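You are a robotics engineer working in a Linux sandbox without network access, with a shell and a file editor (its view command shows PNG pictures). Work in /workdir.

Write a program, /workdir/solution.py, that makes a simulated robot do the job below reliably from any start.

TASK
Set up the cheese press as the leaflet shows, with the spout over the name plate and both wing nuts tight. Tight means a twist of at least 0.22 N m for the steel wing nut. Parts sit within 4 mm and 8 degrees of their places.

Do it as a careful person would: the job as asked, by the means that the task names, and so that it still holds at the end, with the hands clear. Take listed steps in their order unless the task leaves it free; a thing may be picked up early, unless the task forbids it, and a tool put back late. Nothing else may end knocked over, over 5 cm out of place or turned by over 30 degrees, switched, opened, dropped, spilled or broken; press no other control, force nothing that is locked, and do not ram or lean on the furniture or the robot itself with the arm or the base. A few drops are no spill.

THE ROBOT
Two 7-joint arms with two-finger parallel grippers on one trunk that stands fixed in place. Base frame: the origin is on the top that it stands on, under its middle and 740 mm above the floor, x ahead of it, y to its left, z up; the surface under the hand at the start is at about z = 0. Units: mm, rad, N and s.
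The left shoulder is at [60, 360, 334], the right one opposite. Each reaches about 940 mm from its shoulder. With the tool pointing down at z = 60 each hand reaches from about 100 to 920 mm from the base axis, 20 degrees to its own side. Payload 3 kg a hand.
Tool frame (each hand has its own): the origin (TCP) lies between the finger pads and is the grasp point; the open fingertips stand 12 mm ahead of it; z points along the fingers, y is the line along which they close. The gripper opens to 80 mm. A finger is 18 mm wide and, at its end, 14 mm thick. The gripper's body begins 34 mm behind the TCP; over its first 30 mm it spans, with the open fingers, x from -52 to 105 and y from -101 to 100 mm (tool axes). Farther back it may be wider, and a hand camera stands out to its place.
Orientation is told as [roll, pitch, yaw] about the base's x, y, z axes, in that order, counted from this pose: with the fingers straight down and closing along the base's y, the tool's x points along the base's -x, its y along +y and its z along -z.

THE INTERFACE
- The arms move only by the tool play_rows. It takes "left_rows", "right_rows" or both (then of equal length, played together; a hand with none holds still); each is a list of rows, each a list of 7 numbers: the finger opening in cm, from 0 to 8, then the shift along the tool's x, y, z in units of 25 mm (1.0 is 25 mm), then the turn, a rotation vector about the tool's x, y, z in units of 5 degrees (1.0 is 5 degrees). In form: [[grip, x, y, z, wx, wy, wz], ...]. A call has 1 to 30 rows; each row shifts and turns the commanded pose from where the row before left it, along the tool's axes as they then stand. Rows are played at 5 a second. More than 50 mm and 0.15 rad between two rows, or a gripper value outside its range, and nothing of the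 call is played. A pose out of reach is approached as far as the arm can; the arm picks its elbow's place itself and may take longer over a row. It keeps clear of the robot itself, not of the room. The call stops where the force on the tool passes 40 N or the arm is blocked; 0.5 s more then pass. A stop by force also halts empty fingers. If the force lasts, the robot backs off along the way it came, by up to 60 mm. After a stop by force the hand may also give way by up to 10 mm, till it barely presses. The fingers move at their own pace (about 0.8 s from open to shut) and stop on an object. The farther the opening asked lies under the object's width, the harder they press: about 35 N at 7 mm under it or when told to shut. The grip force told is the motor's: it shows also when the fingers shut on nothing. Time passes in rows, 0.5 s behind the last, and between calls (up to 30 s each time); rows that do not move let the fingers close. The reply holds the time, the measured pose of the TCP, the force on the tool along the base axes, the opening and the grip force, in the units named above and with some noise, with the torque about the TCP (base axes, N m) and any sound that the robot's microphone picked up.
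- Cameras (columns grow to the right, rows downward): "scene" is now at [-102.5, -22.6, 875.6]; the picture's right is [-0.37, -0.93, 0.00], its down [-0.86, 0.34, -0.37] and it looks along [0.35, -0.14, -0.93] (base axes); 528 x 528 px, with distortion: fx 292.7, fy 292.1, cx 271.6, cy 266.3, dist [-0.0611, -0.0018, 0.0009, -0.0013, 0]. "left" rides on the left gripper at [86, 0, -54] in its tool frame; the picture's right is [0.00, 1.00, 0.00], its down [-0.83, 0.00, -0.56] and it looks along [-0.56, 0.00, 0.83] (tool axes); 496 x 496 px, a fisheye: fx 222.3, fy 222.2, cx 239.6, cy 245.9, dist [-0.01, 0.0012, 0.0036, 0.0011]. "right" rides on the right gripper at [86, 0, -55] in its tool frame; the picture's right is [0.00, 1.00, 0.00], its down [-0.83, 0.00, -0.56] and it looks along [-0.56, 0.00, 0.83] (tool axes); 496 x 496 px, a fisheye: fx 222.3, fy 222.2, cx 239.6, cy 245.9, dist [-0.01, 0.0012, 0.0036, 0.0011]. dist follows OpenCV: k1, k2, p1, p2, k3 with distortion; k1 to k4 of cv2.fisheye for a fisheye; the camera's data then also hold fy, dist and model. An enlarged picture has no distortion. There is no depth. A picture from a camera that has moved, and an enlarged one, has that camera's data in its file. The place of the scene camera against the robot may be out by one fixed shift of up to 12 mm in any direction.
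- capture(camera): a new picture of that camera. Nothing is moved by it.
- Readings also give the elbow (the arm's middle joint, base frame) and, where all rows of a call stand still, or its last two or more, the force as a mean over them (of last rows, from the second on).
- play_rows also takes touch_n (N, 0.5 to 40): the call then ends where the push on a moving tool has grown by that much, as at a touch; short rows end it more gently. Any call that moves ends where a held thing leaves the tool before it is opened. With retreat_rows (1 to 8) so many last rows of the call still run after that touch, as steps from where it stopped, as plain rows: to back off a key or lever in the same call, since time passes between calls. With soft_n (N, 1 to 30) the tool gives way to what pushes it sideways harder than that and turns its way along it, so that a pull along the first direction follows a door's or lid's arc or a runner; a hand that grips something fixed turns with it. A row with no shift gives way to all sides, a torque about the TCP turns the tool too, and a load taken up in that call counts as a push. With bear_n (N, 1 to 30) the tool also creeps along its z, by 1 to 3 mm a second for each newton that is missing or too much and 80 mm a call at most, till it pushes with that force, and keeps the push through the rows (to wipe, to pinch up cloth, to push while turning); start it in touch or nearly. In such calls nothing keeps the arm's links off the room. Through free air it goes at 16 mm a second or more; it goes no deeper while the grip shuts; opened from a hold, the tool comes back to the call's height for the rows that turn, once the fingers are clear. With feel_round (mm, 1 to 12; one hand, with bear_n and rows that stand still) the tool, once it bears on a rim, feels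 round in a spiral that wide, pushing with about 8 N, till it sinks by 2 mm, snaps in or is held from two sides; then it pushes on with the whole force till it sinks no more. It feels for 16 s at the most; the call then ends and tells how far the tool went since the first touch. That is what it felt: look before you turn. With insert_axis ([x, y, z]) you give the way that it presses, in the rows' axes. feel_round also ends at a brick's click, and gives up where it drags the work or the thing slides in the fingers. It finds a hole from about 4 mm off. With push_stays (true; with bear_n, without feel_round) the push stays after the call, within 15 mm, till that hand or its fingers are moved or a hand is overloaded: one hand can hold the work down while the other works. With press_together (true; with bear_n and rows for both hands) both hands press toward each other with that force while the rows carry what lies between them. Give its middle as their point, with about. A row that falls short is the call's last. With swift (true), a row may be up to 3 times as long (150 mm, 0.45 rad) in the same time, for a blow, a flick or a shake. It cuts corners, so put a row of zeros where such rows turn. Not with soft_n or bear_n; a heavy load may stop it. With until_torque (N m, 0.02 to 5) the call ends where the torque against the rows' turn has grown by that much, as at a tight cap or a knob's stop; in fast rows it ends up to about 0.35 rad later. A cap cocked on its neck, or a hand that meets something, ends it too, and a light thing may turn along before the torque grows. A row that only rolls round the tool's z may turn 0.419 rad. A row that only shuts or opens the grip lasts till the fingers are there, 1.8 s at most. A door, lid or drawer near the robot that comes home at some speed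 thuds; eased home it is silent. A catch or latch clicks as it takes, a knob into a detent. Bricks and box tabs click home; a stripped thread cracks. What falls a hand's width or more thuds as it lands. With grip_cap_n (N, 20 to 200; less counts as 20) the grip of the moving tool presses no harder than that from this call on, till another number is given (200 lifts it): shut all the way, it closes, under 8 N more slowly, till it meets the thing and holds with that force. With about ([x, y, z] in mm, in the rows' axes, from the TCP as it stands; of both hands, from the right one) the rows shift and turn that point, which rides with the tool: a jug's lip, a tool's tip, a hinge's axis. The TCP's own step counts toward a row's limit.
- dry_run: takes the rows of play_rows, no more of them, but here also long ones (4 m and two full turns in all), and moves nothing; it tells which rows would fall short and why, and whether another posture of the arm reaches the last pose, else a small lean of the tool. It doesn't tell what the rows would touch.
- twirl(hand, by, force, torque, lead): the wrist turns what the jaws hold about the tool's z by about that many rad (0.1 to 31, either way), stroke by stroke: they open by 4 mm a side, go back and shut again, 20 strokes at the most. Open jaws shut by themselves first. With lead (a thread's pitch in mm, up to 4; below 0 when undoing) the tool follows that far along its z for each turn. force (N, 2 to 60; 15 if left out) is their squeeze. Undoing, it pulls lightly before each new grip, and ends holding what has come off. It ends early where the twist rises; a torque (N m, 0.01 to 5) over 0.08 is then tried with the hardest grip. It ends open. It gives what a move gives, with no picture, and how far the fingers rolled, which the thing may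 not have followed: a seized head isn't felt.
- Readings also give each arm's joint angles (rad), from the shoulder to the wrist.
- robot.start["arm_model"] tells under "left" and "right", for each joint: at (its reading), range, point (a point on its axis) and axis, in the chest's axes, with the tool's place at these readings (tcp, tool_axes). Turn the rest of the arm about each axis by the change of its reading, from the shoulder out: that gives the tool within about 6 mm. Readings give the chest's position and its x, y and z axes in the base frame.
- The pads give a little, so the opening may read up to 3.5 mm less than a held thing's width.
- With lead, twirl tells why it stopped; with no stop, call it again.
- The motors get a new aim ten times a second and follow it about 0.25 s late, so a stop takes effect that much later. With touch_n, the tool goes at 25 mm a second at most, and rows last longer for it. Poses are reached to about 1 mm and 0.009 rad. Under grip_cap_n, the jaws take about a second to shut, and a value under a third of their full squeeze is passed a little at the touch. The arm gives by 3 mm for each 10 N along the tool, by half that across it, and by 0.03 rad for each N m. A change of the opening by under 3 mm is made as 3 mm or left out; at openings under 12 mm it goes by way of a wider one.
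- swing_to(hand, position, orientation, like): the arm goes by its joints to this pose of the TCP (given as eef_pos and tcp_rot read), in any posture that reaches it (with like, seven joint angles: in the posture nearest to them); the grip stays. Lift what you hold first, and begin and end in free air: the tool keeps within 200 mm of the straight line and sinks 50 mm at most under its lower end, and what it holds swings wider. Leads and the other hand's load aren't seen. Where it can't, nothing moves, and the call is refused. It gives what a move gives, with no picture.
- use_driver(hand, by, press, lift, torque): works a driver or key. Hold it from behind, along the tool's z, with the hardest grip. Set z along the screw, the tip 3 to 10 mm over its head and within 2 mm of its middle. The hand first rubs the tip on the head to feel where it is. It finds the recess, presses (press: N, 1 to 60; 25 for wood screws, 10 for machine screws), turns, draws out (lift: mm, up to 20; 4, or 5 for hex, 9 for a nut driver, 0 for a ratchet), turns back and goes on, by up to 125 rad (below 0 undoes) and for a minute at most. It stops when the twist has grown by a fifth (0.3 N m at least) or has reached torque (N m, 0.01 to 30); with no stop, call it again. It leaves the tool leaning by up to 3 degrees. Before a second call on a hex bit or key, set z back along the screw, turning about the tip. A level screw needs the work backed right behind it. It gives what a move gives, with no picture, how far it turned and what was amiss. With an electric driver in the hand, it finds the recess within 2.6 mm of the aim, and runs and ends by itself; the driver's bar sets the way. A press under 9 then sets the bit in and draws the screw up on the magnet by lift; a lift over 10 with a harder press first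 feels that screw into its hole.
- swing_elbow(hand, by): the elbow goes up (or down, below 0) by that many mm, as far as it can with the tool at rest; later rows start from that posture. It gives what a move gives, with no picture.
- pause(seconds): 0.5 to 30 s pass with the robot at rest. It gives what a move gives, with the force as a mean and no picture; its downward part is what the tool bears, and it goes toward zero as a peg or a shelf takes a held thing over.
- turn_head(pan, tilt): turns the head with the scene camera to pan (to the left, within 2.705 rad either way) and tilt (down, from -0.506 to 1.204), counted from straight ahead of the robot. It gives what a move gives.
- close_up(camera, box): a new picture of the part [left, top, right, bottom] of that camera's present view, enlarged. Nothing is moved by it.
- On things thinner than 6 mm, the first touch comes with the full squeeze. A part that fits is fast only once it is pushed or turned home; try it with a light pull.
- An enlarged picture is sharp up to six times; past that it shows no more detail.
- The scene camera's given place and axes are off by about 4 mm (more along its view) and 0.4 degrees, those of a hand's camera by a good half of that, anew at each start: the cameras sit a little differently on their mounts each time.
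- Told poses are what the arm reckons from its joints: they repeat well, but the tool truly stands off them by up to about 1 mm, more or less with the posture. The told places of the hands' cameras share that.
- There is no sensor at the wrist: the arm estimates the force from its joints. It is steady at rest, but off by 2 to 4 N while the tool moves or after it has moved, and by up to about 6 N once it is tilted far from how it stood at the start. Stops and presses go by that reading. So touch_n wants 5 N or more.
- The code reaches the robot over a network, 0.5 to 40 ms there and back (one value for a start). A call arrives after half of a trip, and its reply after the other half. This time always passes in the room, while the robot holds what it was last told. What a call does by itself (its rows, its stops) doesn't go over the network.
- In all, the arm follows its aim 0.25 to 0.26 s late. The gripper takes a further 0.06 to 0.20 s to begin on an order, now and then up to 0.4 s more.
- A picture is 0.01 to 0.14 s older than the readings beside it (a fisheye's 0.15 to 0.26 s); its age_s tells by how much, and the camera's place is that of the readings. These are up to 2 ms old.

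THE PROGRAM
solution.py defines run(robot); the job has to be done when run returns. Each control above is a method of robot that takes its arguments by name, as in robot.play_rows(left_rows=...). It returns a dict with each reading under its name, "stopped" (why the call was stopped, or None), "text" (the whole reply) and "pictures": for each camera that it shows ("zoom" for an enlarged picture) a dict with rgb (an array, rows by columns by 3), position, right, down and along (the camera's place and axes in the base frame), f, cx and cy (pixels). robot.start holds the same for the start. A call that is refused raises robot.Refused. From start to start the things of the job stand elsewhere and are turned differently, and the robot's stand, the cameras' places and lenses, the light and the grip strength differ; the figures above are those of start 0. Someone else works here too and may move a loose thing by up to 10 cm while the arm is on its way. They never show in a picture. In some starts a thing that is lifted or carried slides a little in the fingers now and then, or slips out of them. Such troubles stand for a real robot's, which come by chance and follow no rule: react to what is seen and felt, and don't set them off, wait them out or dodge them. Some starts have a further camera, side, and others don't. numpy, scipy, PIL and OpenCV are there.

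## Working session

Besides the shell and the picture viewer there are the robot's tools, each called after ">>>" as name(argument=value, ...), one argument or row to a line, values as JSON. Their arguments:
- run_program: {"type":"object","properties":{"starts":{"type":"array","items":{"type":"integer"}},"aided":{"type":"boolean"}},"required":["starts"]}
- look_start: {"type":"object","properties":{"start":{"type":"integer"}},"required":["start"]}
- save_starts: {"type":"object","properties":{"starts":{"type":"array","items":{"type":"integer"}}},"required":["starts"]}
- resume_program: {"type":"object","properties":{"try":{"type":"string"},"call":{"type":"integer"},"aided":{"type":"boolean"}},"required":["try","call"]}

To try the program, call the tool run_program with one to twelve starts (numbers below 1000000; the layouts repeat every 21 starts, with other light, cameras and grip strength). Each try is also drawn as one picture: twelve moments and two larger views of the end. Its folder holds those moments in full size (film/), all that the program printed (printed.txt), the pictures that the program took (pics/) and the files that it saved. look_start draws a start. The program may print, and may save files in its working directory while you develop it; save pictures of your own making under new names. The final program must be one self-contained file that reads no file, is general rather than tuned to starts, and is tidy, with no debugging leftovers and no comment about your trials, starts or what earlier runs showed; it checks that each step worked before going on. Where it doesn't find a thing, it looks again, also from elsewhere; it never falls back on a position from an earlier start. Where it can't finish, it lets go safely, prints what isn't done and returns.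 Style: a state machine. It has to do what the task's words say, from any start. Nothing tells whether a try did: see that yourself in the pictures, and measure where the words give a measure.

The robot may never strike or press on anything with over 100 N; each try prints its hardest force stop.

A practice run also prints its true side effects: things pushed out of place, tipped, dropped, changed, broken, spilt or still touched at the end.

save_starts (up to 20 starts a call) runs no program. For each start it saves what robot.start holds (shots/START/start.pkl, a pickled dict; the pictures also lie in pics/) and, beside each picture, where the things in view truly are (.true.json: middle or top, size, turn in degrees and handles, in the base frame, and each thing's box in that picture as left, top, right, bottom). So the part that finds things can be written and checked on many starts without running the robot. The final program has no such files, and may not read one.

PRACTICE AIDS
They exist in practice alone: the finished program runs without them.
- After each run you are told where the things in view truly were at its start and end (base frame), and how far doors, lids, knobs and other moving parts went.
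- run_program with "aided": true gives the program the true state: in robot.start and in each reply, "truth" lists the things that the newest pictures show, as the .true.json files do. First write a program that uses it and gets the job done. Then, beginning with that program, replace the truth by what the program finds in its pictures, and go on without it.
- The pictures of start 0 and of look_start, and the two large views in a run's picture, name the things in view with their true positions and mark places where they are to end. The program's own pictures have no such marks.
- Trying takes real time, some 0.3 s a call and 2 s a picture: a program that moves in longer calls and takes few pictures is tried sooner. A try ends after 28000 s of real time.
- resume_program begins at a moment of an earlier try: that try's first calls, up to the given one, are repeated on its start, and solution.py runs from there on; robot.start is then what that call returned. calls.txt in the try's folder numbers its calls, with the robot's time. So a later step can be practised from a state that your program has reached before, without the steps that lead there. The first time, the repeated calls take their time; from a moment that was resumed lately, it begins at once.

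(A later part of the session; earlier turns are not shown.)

```bash
cd /workdir && cat src/a_head.py src/b_kin.py src/c_hand.py
```

```text
"""Sets up the cheese press: tray, hoop, follower, pusher, beam, two springs and two wing nuts.

Units are mm, rad and N; poses are (position, rotation matrix) in the base frame.
"""
from dataclasses import dataclass, field
from enum import Enum, auto

import cv2
import numpy as np
from scipy.spatial.transform import Rotation

# ---------------------------------------------------------------------------------------------
# Sizes of the parts
# ---------------------------------------------------------------------------------------------
BOARD_HALF, BOARD_TOP = (125.0, 85.0), 32.0
ROD_X, ROD_R, ROD_TOP = 88.0, 4.0, 220.0
PEGS, PEG_TOP = [(x, y, 0.0) for x in (-51, 51) for y in (-51, 51)], 44.0
TRAY_R, TRAY_TOP, TRAY_FLOOR, SPOUT_END = 66.0, 20.0, 4.0, 94.0
HOOP_R, HOOP_WALL, HOOP_TOP, CURD_TOP = 46.0, 3.0, 75.0, 48.0
DISC_R, DISC_TOP, KNOB_R, KNOB_TOP = 41.4, 11.5, 11.7, 35.0
PUSHER_R, PUSHER_TOP = 20.8, 52.0
BEAM_HALF, BEAM_TOP, BEAM_HOLE_R = (110.0, 17.0), 22.0, 4.5
SPRING_R, SPRING_BORE_R, SPRING_TOP = 9.0, 4.7, 32.0
BOSS_R, BOSS_TOP, WING_TIP, WING_GRIP, WING_TOP = 8.4, 11.5, 21.0, 16.5, 23.0

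UP = np.array([0.0, 0.0, 1.0])
TOOL_DOWN = np.diag([-1.0, 1.0, -1.0])


class Trouble(Exception):
    """A step did not work; the state machine decides what to try next."""


class Refusal(Trouble):
    """The robot refused a call, and nothing moved."""


# ---------------------------------------------------------------------------------------------
# Geometry
# ---------------------------------------------------------------------------------------------
def turn(axis, angle):
    return Rotation.from_rotvec(np.asarray(axis, float) * angle).as_matrix()


def yawed(angle):
    return turn(UP, angle)


def tool_down(yaw, lean=0.0):
    """Fingers down; a positive lean lifts the camera and swings the fingers toward its side."""
    return yawed(yaw) @ TOOL_DOWN @ turn((0, 1, 0), lean)


def turn_between(a, b):
    """The rotation vector from a to b, in the axes of a."""
    return Rotation.from_matrix(a.T @ b).as_rotvec()


def wrap(angle, period=2 * np.pi):
    return (angle + period / 2) % period - period / 2


def heading(vector):
    return np.arctan2(vector[1], vector[0])


def unit(vector):
    return vector / np.linalg.norm(vector, axis=-1, keepdims=True)


def at_height(point, z):
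    return np.array([point[0], point[1], z], float)


def circle(radius, z, count, x=0.0, y=0.0):
    angle = np.arange(count) * 2 * np.pi / count
    return np.column_stack([x + radius * np.cos(angle), y + radius * np.sin(angle), np.full(count, z)])


@dataclass
class Pose:
    p: np.ndarray
    R: np.ndarray

    def __matmul__(self, other):
        return Pose(self.p + self.R @ other.p, self.R @ other.R)

    def apply(self, points):
        return np.asarray(points, float) @ self.R.T + self.p

    def inverse(self):
        return Pose(-self.R.T @ self.p, self.R.T)

    def shifted(self, by):
        return Pose(self.p + by, self.R)

    def apart(self, other):
        """The distance and the angle to the other pose."""
        return np.linalg.norm(self.p - other.p), np.linalg.norm(turn_between(self.R, other.R))

    @property
    def yaw(self):
        return heading(self.R[:, 0])


def flat(x, y, z=0.0, yaw=0.0):
    return Pose(np.array([x, y, z], float), yawed(yaw))


# ---------------------------------------------------------------------------------------------
# The arms: kinematics and shape (the right arm at zero readings; the left is its mirror image)
# ---------------------------------------------------------------------------------------------
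SHOULDER = np.array([60.0, -360.0, 334.0])
JOINT_POINTS = np.array([[0, 0, 0], [0, 0, 0], [0, 0, 316], [82.5, 0, 316], [0, 0, 700], [0, 0, 700],
                         [-88, 0, 807]])
JOINT_AXES = np.array([[0, 0, 1], [0, 1, 0]] * 3 + [[0, 0, 1]], float)
TCP_AT_ZERO = np.array([-88.0, 0.0, 907.0])
# Balls that fill the links: joint, centre, radius.
LINK_BALLS = np.array([
    (0, 0, -80, 0, 56), (0, 0, -30, 0, 58), (0, 0, -35, -70, 58), (0, 0, 0, -130, 58),
    (1, 0, 30, 0, 58), (1, 0, 80, 0, 56), (1, 0, 35, 70, 58), (1, 0, 0, 130, 58), (1, 0, 0, 180, 57),
    (2, 0, 0, 235, 58), (2, 40, 35, 280, 56), (2, 82, 60, 316, 56), (2, 82, 20, 316, 56),
    (3, 82, -20, 316, 56), (3, 82, -60, 316, 56), (3, 40, -35, 350, 56), (3, 0, 0, 400, 58),
    (4, 0, 0, 455, 58), (4, 0, 20, 500, 54), (4, 0, 62, 545, 42), (4, 0, 82, 590, 36),
    (4, 0, 88, 635, 38), (4, 0, 82, 700, 50), (4, 0, 35, 700, 50),
    (5, 0, -5, 700, 50), (5, -45, 0, 700, 44), (5, -88, 0, 662, 48), (5, -88, 0, 700, 47),
    (5, -88, 0, 738, 46), (6, -88, 0, 772, 47)], float)
# Balls that fill the gripper, in its tool frame: body, its edges, plugs, rear box and camera.
HAND_BALLS = np.array(
    [(0, y, z, 22) for y in np.linspace(-80, 80, 7) for z in (-56, -88)]
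    + [(x, y, -42, 8) for x in (-12, 12) for y in np.linspace(-93, 93, 7)]
    + [(0, -66, -128, 23), (0, 66, -128, 23), (0, -90, -112, 15), (0, 90, -112, 15)]
    + [(-42, y, z, 11) for y in (-7, 7) for z in (-53, -72)]
    + [(95, 0, -66, 19), (74, 0, -77, 8), (60, 0, -83, 8), (46, 0, -89, 8)], float)
WHOLE_HAND = np.array([(0, -55, -75, 62), (0, 55, -75, 62), (80, 0, -70, 35), (0, 0, -15, 55)], float)
# One finger: x, distance out from its pad, z, radius.
FINGER_BALLS = np.array([(-3, 7, 5, 7), (3, 7, 5, 7), (0, 8, -6, 9), (0, 13, -16, 11), (0, 16, -27, 12)], float)


class Chain:
    """Kinematics of one arm, for many postures at once."""

    def __init__(self, side, limits):
        self.mirror = np.array([1.0, 1.0 if side == "right" else -1.0, 1.0])
        self.shoulder = SHOULDER * self.mirror
        self.points = JOINT_POINTS * self.mirror + self.shoulder
        self.axes = JOINT_AXES * self.mirror * self.mirror[1]
        self.tcp = TCP_AT_ZERO * self.mirror + self.shoulder
        self.low, self.high = np.array(limits, float).T

    def links(self, q):
        rot, shift = np.tile(np.eye(3), (len(q), 1, 1)), np.zeros((len(q), 3))
        rots, shifts = [], []
        for joint, (point, axis) in enumerate(zip(self.points, self.axes)):
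            skew = np.cross(np.eye(3), axis)
            angle = q[:, joint, None, None]
            step = np.eye(3) + np.sin(angle) * skew + (1 - np.cos(angle)) * (skew @ skew)
            shift = shift + np.einsum("nij,nj->ni", rot, point - step @ point)
            rot = rot @ step
            rots.append(rot)
            shifts.append(shift)
        return np.stack(rots, 1), np.stack(shifts, 1)

    def tool(self, q):
        rots, shifts = self.links(q)
        return rots[:, 6] @ self.tcp + shifts[:, 6], rots[:, 6]

    def pose(self, q):
        p, rot = self.tool(q[None])
        return Pose(p[0], rot[0])

    def balls(self, q, carried):
        """Centres of the link balls, followed by those of the balls carried in the tool frame."""
        rots, shifts = self.links(q)
        link = LINK_BALLS[:, 0].astype(int)
        centres = LINK_BALLS[:, 1:4] * self.mirror + self.shoulder
        arm = np.einsum("nkij,kj->nki", rots[:, link], centres) + shifts[:, link]
        tool = (carried[:, :3] + self.tcp) @ rots[:, 6].transpose(0, 2, 1) + shifts[:, 6, None]
        return np.concatenate([arm, tool], 1)

    def solve(self, q, p, rot, steps):
        """Least-motion steps from the postures q toward the poses; tells which have arrived."""
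        for step in range(steps + 1):
            rots, shifts = self.links(q)
            tip = rots[:, 6] @ self.tcp + shifts[:, 6]
            off = Rotation.from_matrix(rot @ rots[:, 6].transpose(0, 2, 1)).as_rotvec()
            error = np.hstack([(p - tip) / 300, off])
            if step == steps:
                return q, np.linalg.norm(error, axis=1) < 2e-3
            axes = np.einsum("nkij,kj->nki", rots, self.axes)
            levers = tip[:, None] - np.einsum("nkij,kj->nki", rots, self.points) - shifts
            jac = np.concatenate([np.cross(axes, levers) / 300, axes], 2)
            weights = np.linalg.solve(jac.transpose(0, 2, 1) @ jac + 1e-3 * np.eye(6), error[..., None])
            change = (jac @ weights)[..., 0]
            change /= np.maximum(1, np.abs(change).max(1, keepdims=True) / 0.5)
            q = np.clip(q + change, self.low, self.high)

    def guesses(self, p, rot):
        """Postures from which to solve for each pose, and the pose that each is meant for.

        The elbow is up or swung to either side; close to the shoulder the forearm is also rolled.
        """
        wrist = (p - 207 * rot[:, :, 2] - self.shoulder) * self.mirror
        radius = np.hypot(wrist[:, 0], wrist[:, 1])
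        plain = [(swing, np.nan) for swing in (0, -0.4, 0.4, -0.8, 0.8, -1.25, 1.25, -1.7, 1.7)]
        rolled = [(swing, roll) for swing in (0, -0.5, 0.5) for roll in (-2.5, -1.8, -1.0, 1.0, 1.8, 2.5)]
        index, swing, roll = np.array([(k, *seed) for k in range(len(p))
                                       for seed in (plain + rolled if radius[k] < 400 else plain)]).T
        index, free = index.astype(int), np.isnan(roll)
        q = np.zeros((len(index), 7))
        q[:, 0] = np.arctan2(wrist[index, 1], wrist[index, 0]) + swing
        q[:, 0] -= np.where(free, 0, np.arctan2(88 * np.sin(roll), radius[index] - 88 * np.cos(roll)))
        q[:, 1] = np.where(free, (radius[index] - 480) / 330, 0.1)
        q[:, 2] = -swing
        q[:, 3] = np.where(free, np.clip(2.35 - 1.3 * q[:, 1], 0.8, 2.9), 2.9)
        q = np.clip(q, self.low, self.high)
        mirror = np.diag(self.mirror)
        rest = mirror @ self.links(q)[0][:, 3].transpose(0, 2, 1) @ rot[index] @ mirror
        q[:, 4] = np.where(free, np.arctan2(rest[:, 1, 2], rest[:, 0, 2]), roll)
        q[:, 4] -= np.where(free & (np.abs(q[:, 4]) > 2.0) & (rest[:, 2, 2] > 0.75), np.pi * np.sign(q[:, 4]), 0)
        rest = Rotation.from_rotvec(-q[:, 4, None] * UP).as_matrix() @ rest
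        q[:, 5] = np.arctan2(rest[:, 0, 2], rest[:, 2, 2])
        middle = (self.low[6] + self.high[6]) / 2
        q[:, 6] = middle + wrap(np.arctan2(rest[:, 1, 0], rest[:, 1, 1]) - middle)
        return np.clip(q, self.low, self.high), index

    def follow(self, q, p, rot, count):
        """The postures that straight rows from q to the poses pass through, and which get there."""
        start, start_rot = self.tool(q)
        spin = Rotation.from_matrix(start_rot.transpose(0, 2, 1) @ rot).as_rotvec()
        path, reached = [q], np.ones(len(q), bool)
        for part in np.arange(1, count + 1) / count:
            aim = start_rot @ Rotation.from_rotvec(spin * part).as_matrix()
            q, there = self.solve(q, start + (p - start) * part, aim, 3)
            path.append(q)
            reached &= there
        return np.stack(path, 1), reached

    def slack(self, q):
        """How far each posture is from a joint's end or from the stretched arm."""
        return np.minimum(np.minimum(q - self.low, self.high - q).min(-1), q[..., 3] - 0.62)


def prism(x, y, z0, z1, radius, half=(0.0, 0.0), yaw=0.0, taper=0.0):
    """An upright solid whose plan is a rectangle grown by the radius; with taper, its -y side slopes back."""
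    return (x, y, yaw, half[0], half[1], radius, z0, z1, taper)


def prism_distance(points, prisms):
    """Distance from each point to the nearest of the prisms."""
    nearest = np.full(points.shape[:-1], 1e3, np.float32)
    x, y, z = np.moveaxis(points.astype(np.float32), -1, 0)
    for cx, cy, yaw, hx, hy, radius, z0, z1, taper in np.array(prisms, np.float32).reshape(-1, 9):
        span = hx + hy + radius + 110
        close = (z < z1 + 110) & (np.abs(x - cx) < span) & (np.abs(y - cy) < span)
        dx, dy, dz = x[close] - cx, y[close] - cy, np.maximum(z0 - z[close], z[close] - z1)
        u = np.abs(dx * np.cos(yaw) + dy * np.sin(yaw)) - hx
        v = dy * np.cos(yaw) - dx * np.sin(yaw)
        v = np.maximum(v - hy, (taper * z[close] - hy - v) / np.hypot(1, taper))
        side = np.hypot(np.maximum(u, 0), np.maximum(v, 0)) + np.minimum(np.maximum(u, v), 0) - radius
        distance = np.hypot(np.maximum(side, 0), np.maximum(dz, 0)) + np.minimum(np.maximum(side, dz), 0)
        nearest[close] = np.minimum(nearest[close], distance)
    return nearest


def prism_round(points, z0, z1, margin):
    """The upright box or cylinder that holds the points more closely."""
    plan = points[:, :2].astype(np.float32)
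    centre, radius = cv2.minEnclosingCircle(plan)
    middle, size, angle = cv2.minAreaRect(plan)
    if np.pi * radius ** 2 < size[0] * size[1]:
        return prism(*centre, z0, z1, radius + margin)
    return prism(*middle, z0, z1, margin, np.array(size) / 2, np.radians(angle))


# ---------------------------------------------------------------------------------------------
# Talking to the robot
# ---------------------------------------------------------------------------------------------
class Link:
    """Calls the robot and keeps its newest readings."""

    def __init__(self, robot):
        self.robot = robot
        self.readings = robot.start

    def call(self, name, **arguments):
        try:
            reply = getattr(self.robot, name)(**arguments)
        except self.robot.Refused as refusal:
            raise Refusal(f"{name} was refused: {refusal}") from None
        if "left_eef_pos" in reply:
            self.readings = reply
        return reply


@dataclass
class Load:
    """What the planner needs of a hand: its gap, balls round what it holds, and how far that may be tipped."""
    gap: float
    balls: np.ndarray = field(default_factory=lambda: np.zeros((0, 4)))
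    tilt: float = np.pi


class Hand:
    """One arm with its gripper."""

    def __init__(self, link, side):
        self.link, self.side = link, side
        self.chain = Chain(side, link.readings["arm_model"][side]["range"])
        self.opening = 80.0
        self.load = Load(self.opening)
        self.aim = self.pose

    def read(self, name):
        return np.array(self.link.readings[f"{self.side}_{name}"], float)

    @property
    def pose(self):
        return Pose(self.read("eef_pos"), Rotation.from_euler("xyz", self.read("tcp_rot")).as_matrix() @ TOOL_DOWN)

    @property
    def q(self):
        return self.read("joint angles")

    @property
    def gap(self):
        return float(self.read("finger_gap"))

    def row(self, shift=(0, 0, 0), spin=(0, 0, 0)):
        return [self.opening / 10, *(float(s) / 25 for s in shift), *(float(np.degrees(s)) / 5 for s in spin)]

    def play(self, rows, **options):
        """Plays the rows, and keeps track of the commanded pose from which the next ones count."""
        for first in range(0, len(rows), 30):
            batch = rows[first:first + 30]
            reply = self.link.call("play_rows", **{f"{self.side}_rows": batch}, **options)
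            if reply["stopped"] or "out of reach" in reply["text"] or "bear_n" in options:
                self.aim = self.pose
                break
            for row in batch:
                self.aim = self.aim @ Pose(np.array(row[1:4]) * 25, turn(row[4:], np.radians(5)))
        return reply

    def rows_to(self, goal, step, swivel=0.13):
        """Rows along the straight way to the goal; fast ones begin and end at half the pace."""
        shift, spin = goal.p - self.aim.p, turn_between(self.aim.R, goal.R)
        count = int(np.ceil(max(np.linalg.norm(shift) / step, np.linalg.norm(spin) / swivel, 1)))
        parts = np.array([0.5] + [1.0] * (count - 1) + [0.5] if count > 1 and step > 6 else [1.0] * count) / count
        rows, rot = [], self.aim.R
        for part in parts:
            rows.append(self.row(rot.T @ shift * part, spin * part))
            rot = rot @ turn(spin, part)
        return rows

    def move(self, goal, step=30.0):
        """Goes straight to the goal through free air."""
        reply = self.play(self.rows_to(goal, step))
        if reply["stopped"]:
            raise Trouble(f"the {self.side} arm was stopped: {reply['stopped']}")
        if "out of reach" in reply["text"]:
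            raise Trouble(f"the {self.side} arm fell short of its aim")

    def settle(self, goal, within=0.5, step=25.0):
        """Goes to the goal and takes out what is left over."""
        self.move(goal, step)
        for _ in range(3):
            off, twist = goal.p - self.pose.p, turn_between(self.pose.R, goal.R)
            if np.linalg.norm(off) < within and np.linalg.norm(twist) < 0.016 * within:
                break
            self.move(self.aim @ Pose(self.aim.R.T @ off * 0.8, turn(twist, 0.6)))

    def rise(self, z, step=25.0):
        if z > self.aim.p[2] + 1:
            self.move(Pose(at_height(self.aim.p, z), self.aim.R), step)

    def feel_down(self, z, step=4.0, force=6.0):
        """Lowers the tool to the height or till it touches; a touch counts once it is felt twice at one place."""
        for attempt in range(4):
            before = self.pose.p[2]
            stop = self.play(self.rows_to(Pose(at_height(self.aim.p, z), self.aim.R), step), touch_n=force)["stopped"]
            if stop and "left the tool" in stop:
                raise Trouble(f"the {self.side} arm was stopped: {stop}")
            if not stop or self.pose.p[2] < z + 1 or (attempt and before - self.pose.p[2] < 3):
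                return
            self.move(self.aim.shifted(UP * 1.5))

    def roll(self, angle, pace, **options):
        """Rolls the tool about its z, clockwise seen from behind it; tells why it stopped, if it did."""
        count = int(abs(angle) / pace) + 1
        return self.play([self.row(spin=(0, 0, angle / count))] * count, **options)["stopped"]

    def jaws(self, opening):
        self.opening = float(np.clip(opening, 0, 80))
        self.play([self.row()])
        self.load = Load(self.gap)

    def swing(self, q):
        goal = self.chain.pose(q)
        angles = Rotation.from_matrix(goal.R @ TOOL_DOWN).as_euler("xyz")
        reply = self.link.call("swing_to", hand=self.side, position=goal.p.tolist(), orientation=angles.tolist(),
                               like=q.tolist())
        self.aim = self.pose if reply["stopped"] else goal
        if reply["stopped"]:
            raise Trouble(f"the {self.side} arm was stopped: {reply['stopped']}")
```

```bash
cd /workdir && cat src/d_plan.py src/e_shape.py
```

```text
# ---------------------------------------------------------------------------------------------
# Planning: postures and ways that keep clear of the room
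# ---------------------------------------------------------------------------------------------
PARK = np.array([0.0, -0.28, 0.0, 1.57, 0.0, 2.2, 0.0])
# Postures of the idle arm: parked, or raised with its shoulder turned out of the way.
IDLE = [PARK, *(np.array([yaw, -0.3, 0.0, 1.0, 0.0, 1.6, 0.0]) for yaw in (1.1, -1.1))]
LEAST_CLEARANCE = 3.0
# The mast with its foot, bracket and head, and the feet of the arms.
ROBOT_SOLIDS = [prism(0, 0, 0, 90, 50), prism(-22, 0, 70, 112, 8, (86, 18)), prism(-90, 0, 790, 1000, 100),
                *(prism(-0.22 * (z - 90), 0, z, z + 60, 21) for z in range(100, 400, 60)),
                prism(-130, 0, 400, 800, 25, (50, 0)),
                *(solid for y in (-360, 360) for solid in (
                    prism(-8, y, 0, 24, 12, (77, 83)), prism(-20, y, 0, 120, 20, (55, 50)),
                    prism(60, y, 0, 45, 72), prism(60, y, 0, 95, 66), prism(60, y, 0, 200, 58)))]


@dataclass
class Reach:
    """A posture from which one of the asked ways can be played as straight rows."""
    hand: Hand
    index: int
    entry: np.ndarray
    idle: np.ndarray
    cost: float

    def cost_from(self, q):
        return self.cost + joint_distance(self.entry, q)


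def joint_distance(a, b):
    """The cost of going from one posture to another; rolling the forearm over costs most."""
    change = np.abs(a - b)
    return 0.08 * change.sum(-1) + 1.5 * np.maximum(0, change[..., 4] - 1.5)


class Planner:
    def __init__(self, hands):
        self.hands = hands
        self.solids = {}
        self.random = np.random.default_rng(0)

    def other(self, hand):
        return next(h for h in self.hands if h is not hand)

    def clearance(self, hand, q, load, touches=(), other=PARK):
        """The least room round the arm in each posture. Fingers and load may meet the things in touches."""
        fingers = np.vstack([FINGER_BALLS + (0, load.gap / 2, 0, 0)] * 2)
        fingers[len(FINGER_BALLS):, 1] *= -1
        carried = np.vstack([HAND_BALLS, fingers, load.balls])
        centres = hand.chain.balls(q, carried)
        radii = np.r_[LINK_BALLS[:, 4], carried[:, 3]]
        links, body = len(LINK_BALLS), len(LINK_BALLS) + len(HAND_BALLS)
        joint = LINK_BALLS[:, 0]
        margin = np.r_[np.where(joint < 5, 12.0, 5.0), np.zeros(len(carried))]

        firm = [solid for name, solids in self.solids.items() if name not in touches for solid in solids]
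        room = prism_distance(centres, firm)
        room[:, :body] = np.minimum(room[:, :body], prism_distance(
            centres[:, :body], [solid for name in touches for solid in self.solids.get(name, ())]))
        above = slice(0, body if "table" in touches else None)
        room[:, above] = np.minimum(room[:, above], centres[:, above, 2])

        wrist, trunk, forearm = links - 8, int((joint < 2).sum()), int((joint < 5).sum())
        room[:, trunk:] = np.minimum(room[:, trunk:], prism_distance(centres[:, trunk:], ROBOT_SOLIDS) - 6)
        least = (room - radii - margin).min(1)

        def apart(own, others, their_radii):
            a, b = centres[:, own].astype(np.float32), others.astype(np.float32)
            square = (a * a).sum(2)[:, :, None] + (b * b).sum(2)[:, None] - 2 * a @ b.transpose(0, 2, 1)
            return (np.sqrt(np.maximum(square, 0)) - their_radii.astype(np.float32)).min(2) - radii[own]

        mate = self.other(hand).chain.balls(other[None], WHOLE_HAND)
        return np.min([least, (apart(slice(None), mate, np.r_[LINK_BALLS[:, 4], WHOLE_HAND[:, 3]]) - margin).min(1) - 10,
                       apart(slice(wrist, None), centres[:, :trunk], radii[:trunk]).min(1) - 8,
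                       apart(slice(links, None), centres[:, trunk:forearm], radii[trunk:forearm]).min(1) + 5], 0)

    def reaches(self, hand, ways, load, touches=(), costs=None, idle=PARK):
        """Ranks postures for the ways. Each way lists poses from its innermost one out to its entry."""
        if not ways:
            return []
        chain = hand.chain
        p = np.array([[pose.p for pose in way] for way in ways])
        rot = np.array([[pose.R for pose in way] for way in ways])
        q, index = chain.guesses(p[:, 0], rot[:, 0])
        q, good = chain.solve(q, p[index, 0], rot[index, 0], 14)
        good &= chain.slack(q) > 0.04
        q, index = q[good], index[good]
        if len(q):
            good = self.clearance(hand, q, load, touches, idle) > LEAST_CLEARANCE
            q, index = q[good], index[good]
        path = q[:, None]
        for leg in range(1, p.shape[1]):
            if not len(path):
                break
            length = np.linalg.norm(p[:, leg] - p[:, leg - 1], axis=1).max() / 30
            angle = np.linalg.norm(turn_between(rot[0, leg - 1], rot[0, leg])) / 0.2
            more, good = chain.follow(path[:, -1], p[index, leg], rot[index, leg], int(max(length, angle)) + 1)
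            good &= chain.slack(more).min(1) > 0.04
            path, index = np.concatenate([path, more[:, 1:]], 1)[good], index[good]
        if not len(path):
            return []
        room = self.clearance(hand, path.reshape(-1, 7), load, touches, idle).reshape(len(path), -1).min(1)
        key, entry = path[:, 0], path[:, -1]
        cost = (np.maximum(0, 28 - room) ** 2 / 120 + 25 * np.maximum(0, 0.35 - chain.slack(path).min(1)) ** 2
                + 0.35 * key[:, 2] ** 2 + 0.2 * key[:, 4] ** 2)
        if costs is not None:
            cost += np.asarray(costs)[index]
        return [Reach(hand, index[k], entry[k], idle, cost[k]) for k in np.argsort(cost) if room[k] > LEAST_CLEARANCE]

    def route(self, hand, start, goal, load, other=PARK):
        """Postures that lead from the start to the goal by straight moves of the joints, or None."""
        chain, ends = hand.chain, np.array([start, goal])
        end_p, end_rot = chain.tool(ends)
        end_room = self.clearance(hand, ends, load, other=other) - 2
        steepest = np.cos(min(np.pi, np.arccos(np.clip(-end_rot[:, 2, 2].max(), -1, 1)) + load.tilt))

        def free(q, room):
            p, rot = chain.tool(q)
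            need = (end_room + 0.15 * np.linalg.norm(p[:, None] - end_p, axis=2)).min(1)
            clear = self.clearance(hand, q, load, other=other) >= np.minimum(need, room)
            return clear & (-rot[:, 2, 2] >= steepest) & (p[:, 2] > end_p[:, 2].min() - 25)

        def free_legs(starts, stops, room):
            starts, stops = np.broadcast_arrays(np.atleast_2d(starts), np.atleast_2d(stops))
            good = np.ones(len(starts), bool)
            for step in (0.3, 0.03):
                legs = [np.linspace(a, b, int(np.abs(b - a).max() / step) + 2) for a, b in zip(starts[good], stops[good])]
                if legs:
                    firsts = np.cumsum([0] + [len(leg) for leg in legs[:-1]])
                    good[good] = np.logical_and.reduceat(free(np.vstack(legs), room), firsts)
            return good

        def length(a, b):
            return np.linalg.norm((a - b) * (1, 1, 1, 1, 0.5, 0.5, 0.2), axis=-1)

        if free_legs(*ends, 20)[0]:
            return list(ends)
        rises = np.tile([60.0, 140, 220, 300, 380], 2)[:, None] * UP
        lifted = chain.follow(ends.repeat(5, 0), end_p.repeat(5, 0) + rises, end_rot.repeat(5, 0), 6)[0][:, -1]
        for room, count, spread in ((20, 12, 0.15), (18, 70, 0.3), (10, 140, 0.5), (5, 240, 0.7)):
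            first, last = lifted[self.random.integers(0, 5, count)], lifted[self.random.integers(5, 10, count)]
            vias = first + (last - first) * self.random.random((count, 1)) + self.random.normal(0, spread, (count, 7))
            if len(load.balls):
                p, rot = chain.tool(vias)
                vias = chain.solve(vias, p, np.array([tool_down(heading(-r[:, 0])) for r in rot]), 3)[0]
            vias = np.vstack([lifted, np.clip(vias, chain.low + 0.1, chain.high - 0.1)])
            vias = vias[free(vias, room)]
            if not len(vias):
                continue
            near, far = free_legs(ends[0], vias, room), free_legs(vias, goal, room)
            pairs = np.array([(a, b) for a in np.flatnonzero(near) for b in np.flatnonzero(far)], int).reshape(-1, 2)
            a, b = vias[pairs[:, 0]], vias[pairs[:, 1]]
            order = np.argsort(length(ends[0], a) + length(a, b) + length(b, goal) + 0.5 * (pairs[:, 0] != pairs[:, 1]))
            for batch in np.array_split(order[:160], 8):
                for k in batch[free_legs(a[batch], b[batch], room)]:
                    return [ends[0], a[k], b[k], goal]
        return None

    def leg(self, hand, goal, halvings=3):
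        """Swings along a checked leg, in halves where it bows or is refused; tells whether the arm kept to it."""
        p = hand.chain.tool(np.linspace(hand.q, goal, 13))[0]
        bow = np.linalg.norm(p - np.linspace(p[0], p[-1], 13), axis=1).max()
        if not halvings or (bow < 130 and min(p[0, 2], p[-1, 2]) - p[:, 2].min() < 30):
            try:
                hand.swing(goal)
                return np.abs(hand.q - goal).max() < 0.35
            except Refusal:
                if not halvings:
                    hand.move(hand.chain.pose(goal))
                    return np.abs(hand.q - goal).max() < 0.35
        return self.leg(hand, (hand.q + goal) / 2, halvings - 1) and self.leg(hand, goal, halvings - 1)

    def travel(self, hand, goal):
        """Takes the arm to the posture, planning anew where it strays."""
        for _ in range(3):
            way = self.route(hand, hand.q, goal, hand.load, self.other(hand).q)
            if way is None:
                break
            if all(self.leg(hand, b) for a, b in zip(way, way[1:]) if np.abs(a - b).max() > 0.01):
                return
        raise Refusal(f"no free way for the {hand.side} arm")

    def enter(self, reaches, near=None):
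        """Takes an arm to the entry of the best reach that it can get to, with the other arm out of the way."""
        for reach in sorted(reaches, key=lambda r: r.cost_from(r.hand.q if near is None else near))[:5]:
            try:
                self.park(self.other(reach.hand), reach.idle)
                self.travel(reach.hand, reach.entry)
                return reach
            except Refusal:
                continue
        raise Refusal("no arm can get there")

    def allows(self, hand, goal, touches):
        """Whether straight rows from where the arm stands get to the goal, and keep clear."""
        path, there = hand.chain.follow(hand.q[None], goal.p[None], goal.R[None], 5)
        return (there[0] and hand.chain.slack(path).min() > 0.02
                and self.clearance(hand, path[0], hand.load, touches, self.other(hand).q).min() > LEAST_CLEARANCE)

    def park(self, hand, posture=PARK):
        if np.abs(hand.q - posture).max() > 0.1:
            self.travel(hand, posture)


# ---------------------------------------------------------------------------------------------
# Shapes: the edges that a camera sees of a thing, and what the thing hides
# ---------------------------------------------------------------------------------------------
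ORIGIN = flat(0, 0)
NONE = np.zeros(3)


def edge_rows(points, tangents, face_a, face_b, radius=0.0, weight=1.0):
    """Edge samples: place, direction, the normals of both faces, rounding and weight."""
    columns = [np.broadcast_to(v, (len(points), 3)) for v in (points, tangents, face_a, face_b)]
    return np.column_stack([*columns, np.full(len(points), radius), np.full(len(points), weight)])


def line(a, b, face_a, face_b, step, radius=0.0, weight=1.0):
    a, b = np.array(a, float), np.array(b, float)
    count = max(2, round(np.linalg.norm(b - a) / step))
    points = a + (b - a) * ((np.arange(count) + 0.5) / count)[:, None]
    return edge_rows(points, unit(b - a), face_a, face_b, radius, weight)


def ring(radius, z, step, outward=1, upward=1, rounding=0.0, weight=1.0):
    spokes = circle(1, 0, max(12, round(2 * np.pi * radius / step)))
    return edge_rows(spokes * radius + UP * z, np.cross(UP, spokes), UP * upward, spokes * outward, rounding, weight)


def walls(outline, z0, z1):
    """The planes (normal, offset) that bound a convex upright solid."""
    corners = np.column_stack([outline[:, :2], np.zeros(len(outline))])
    normals = unit(np.cross(np.roll(corners, -1, 0) - corners, UP))
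    return np.vstack([np.column_stack([normals, (normals * corners).sum(1)]), (0, 0, 1, z1), (0, 0, -1, -z0)])


@dataclass
class Shape:
    edges: np.ndarray
    solids: list
    hulls: list

    def __add__(self, other):
        return Shape(np.vstack([self.edges, other.edges]), self.solids + other.solids, self.hulls + other.hulls)

    def at(self, pose):
        edges = self.edges.copy()
        edges[:, :12] = (edges[:, :12].reshape(-1, 3) @ pose.R.T).reshape(-1, 12)
        edges[:, :3] += pose.p

        def moved(planes):
            normals = planes[:, :3] @ pose.R.T
            return np.column_stack([normals, planes[:, 3] + normals @ pose.p])

        return Shape(edges, [[moved(planes) for planes in solid] for solid in self.solids],
                     [pose.apply(hull) for hull in self.hulls])

    @property
    def corners(self):
        return np.vstack(self.hulls)

    def hides(self, eye, points):
        """Which of the points lie behind the shape. A solid is its outer planes, then those of its hollow."""
        hidden = np.zeros(len(points), bool)
        for solid in self.solids:
            spans = []
            for planes, slack in zip(solid, (-0.4, 0.4)):
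                rate = (points - eye) @ planes[:, :3].T + 1e-9
                cross = (planes[:, 3] + slack - planes[:, :3] @ eye) / rate
                spans.append((np.where(rate < 0, cross, 0).max(1), np.where(rate > 0, cross, 1).min(1, initial=1)))
            (enter, leave), hollow = spans[0], spans[1:]
            hit = enter < leave
            for hollow_enter, hollow_leave in hollow:
                hit &= (hollow_enter > enter) | (hollow_leave < leave)
            hidden |= hit
        return hidden

    def outline(self, eye, cover):
        """The edge samples seen from the eye, their directions along and across, weights, and which are rims."""
        points, tangents, face_a, face_b = np.split(self.edges[:, :12], 4, 1)
        radius, weight = self.edges[:, 12:13], self.edges[:, 13]
        toward = eye - points
        toward -= tangents * (toward * tangents).sum(1, keepdims=True)
        distance = np.linalg.norm(toward, axis=1, keepdims=True)
        toward /= distance
        facing = np.stack([(face_a * toward).sum(1), (face_b * toward).sum(1)])
        rim = facing.min(0) <= 0
        across = np.cross(tangents, toward)
        across[(across * (face_a + face_b)).sum(1) < 0] *= -1
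        slant = np.minimum(radius / distance, 1)
        points = points + radius * np.where(rim[:, None], toward * slant + across * np.sqrt(1 - slant ** 2),
                                            (face_a + face_b) / np.sqrt(2))
        seen = (facing.max(0) >= 0) & (distance[:, 0] > radius[:, 0] + 1)
        seen[seen] = ~(self + cover).hides(eye, points[seen])
        weight = weight * np.where(rim, 1.0, 0.5)
        return points[seen], tangents[seen], across[seen], weight[seen], rim[seen]


NOTHING = Shape(np.zeros((0, 14)), [], [])


def together(shapes):
    return sum(shapes, NOTHING)


def marks(*edges):
    return Shape(np.vstack(edges), [], [])


def slab(outline, z0, z1, step, rounding=0.0):
    """An upright solid over a convex, anticlockwise outline, grown by the rounding."""
    outline = np.array(outline, float)
    planes, edges = walls(outline, z0, z1), []
    sides = planes[:-2, :3]
    for a, b, side, before in zip(outline, np.roll(outline, -1, 0), sides, np.roll(sides, 1, 0)):
        edges += [line((*a, z), (*b, z), UP * way, side, step, rounding) for z, way in ((z0, -1), (z1, 1))]
        if z1 - z0 > step:
            edges.append(line((*a, z0), (*a, z1), side, before, step, rounding))
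    planes[:, 3] += 0.6 * rounding
    hull = np.array([(*corner, z) for corner in outline for z in (z0, z1)])
    return Shape(np.vstack(edges), [[planes]], [hull])


def box(x, y, z, step, rounding=0.0):
    """A box over the ranges x, y and z."""
    (x0, x1), (y0, y1), (z0, z1) = np.array([x, y, z], float) + (rounding, -rounding)
    return slab([(x0, y0), (x1, y0), (x1, y1), (x0, y1)], z0, z1, step, rounding)


def drum(radius, z0, z1, step, rounding=0.0, bore=0.0, floor=0.0):
    """An upright cylinder, hollow down to the floor if it has a bore."""
    edges = [ring(radius - rounding, z0 + rounding, step, 1, -1, rounding),
             ring(radius - rounding, z1 - rounding, step, 1, 1, rounding),
             line(UP * z0, UP * z1, NONE, NONE, step, radius), line(UP * z1, UP * z0, NONE, NONE, step, radius)]
    solid = [walls(circle(radius - 0.4 * rounding, 0, 24), z0 + 0.4 * rounding, z1 - 0.4 * rounding)]
    if bore:
        edges.append(ring(bore, z1, step, -1))
        solid.append(walls(circle(bore * 1.01, 0, 24), floor, z1 + 5))
    return Shape(np.vstack(edges), [solid], [np.vstack([circle(radius, z, 16) for z in (z0, z1)])])


def gripper_shape(gap):
    """The gripper's body and fingers in the tool frame, a little oversize."""
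    pad = gap / 2
    finger = (box((-10.5, 10.5), (pad - 0.5, pad + 15), (-8, 13.5), 99)
              + slab([(pad + 7, -6), (pad + 12, -36), (pad + 30, -36), (pad + 30, -20), (pad + 17, -6)], -12, 12, 99)
              .at(Pose(NONE, np.array([[0, 0, 1], [1, 0, 0], [0, 1, 0]], float))))
    return box((-23, 23), (-103, 103), (-110, -32), 99) + finger + finger.at(flat(0, 0, 0, np.pi))
```

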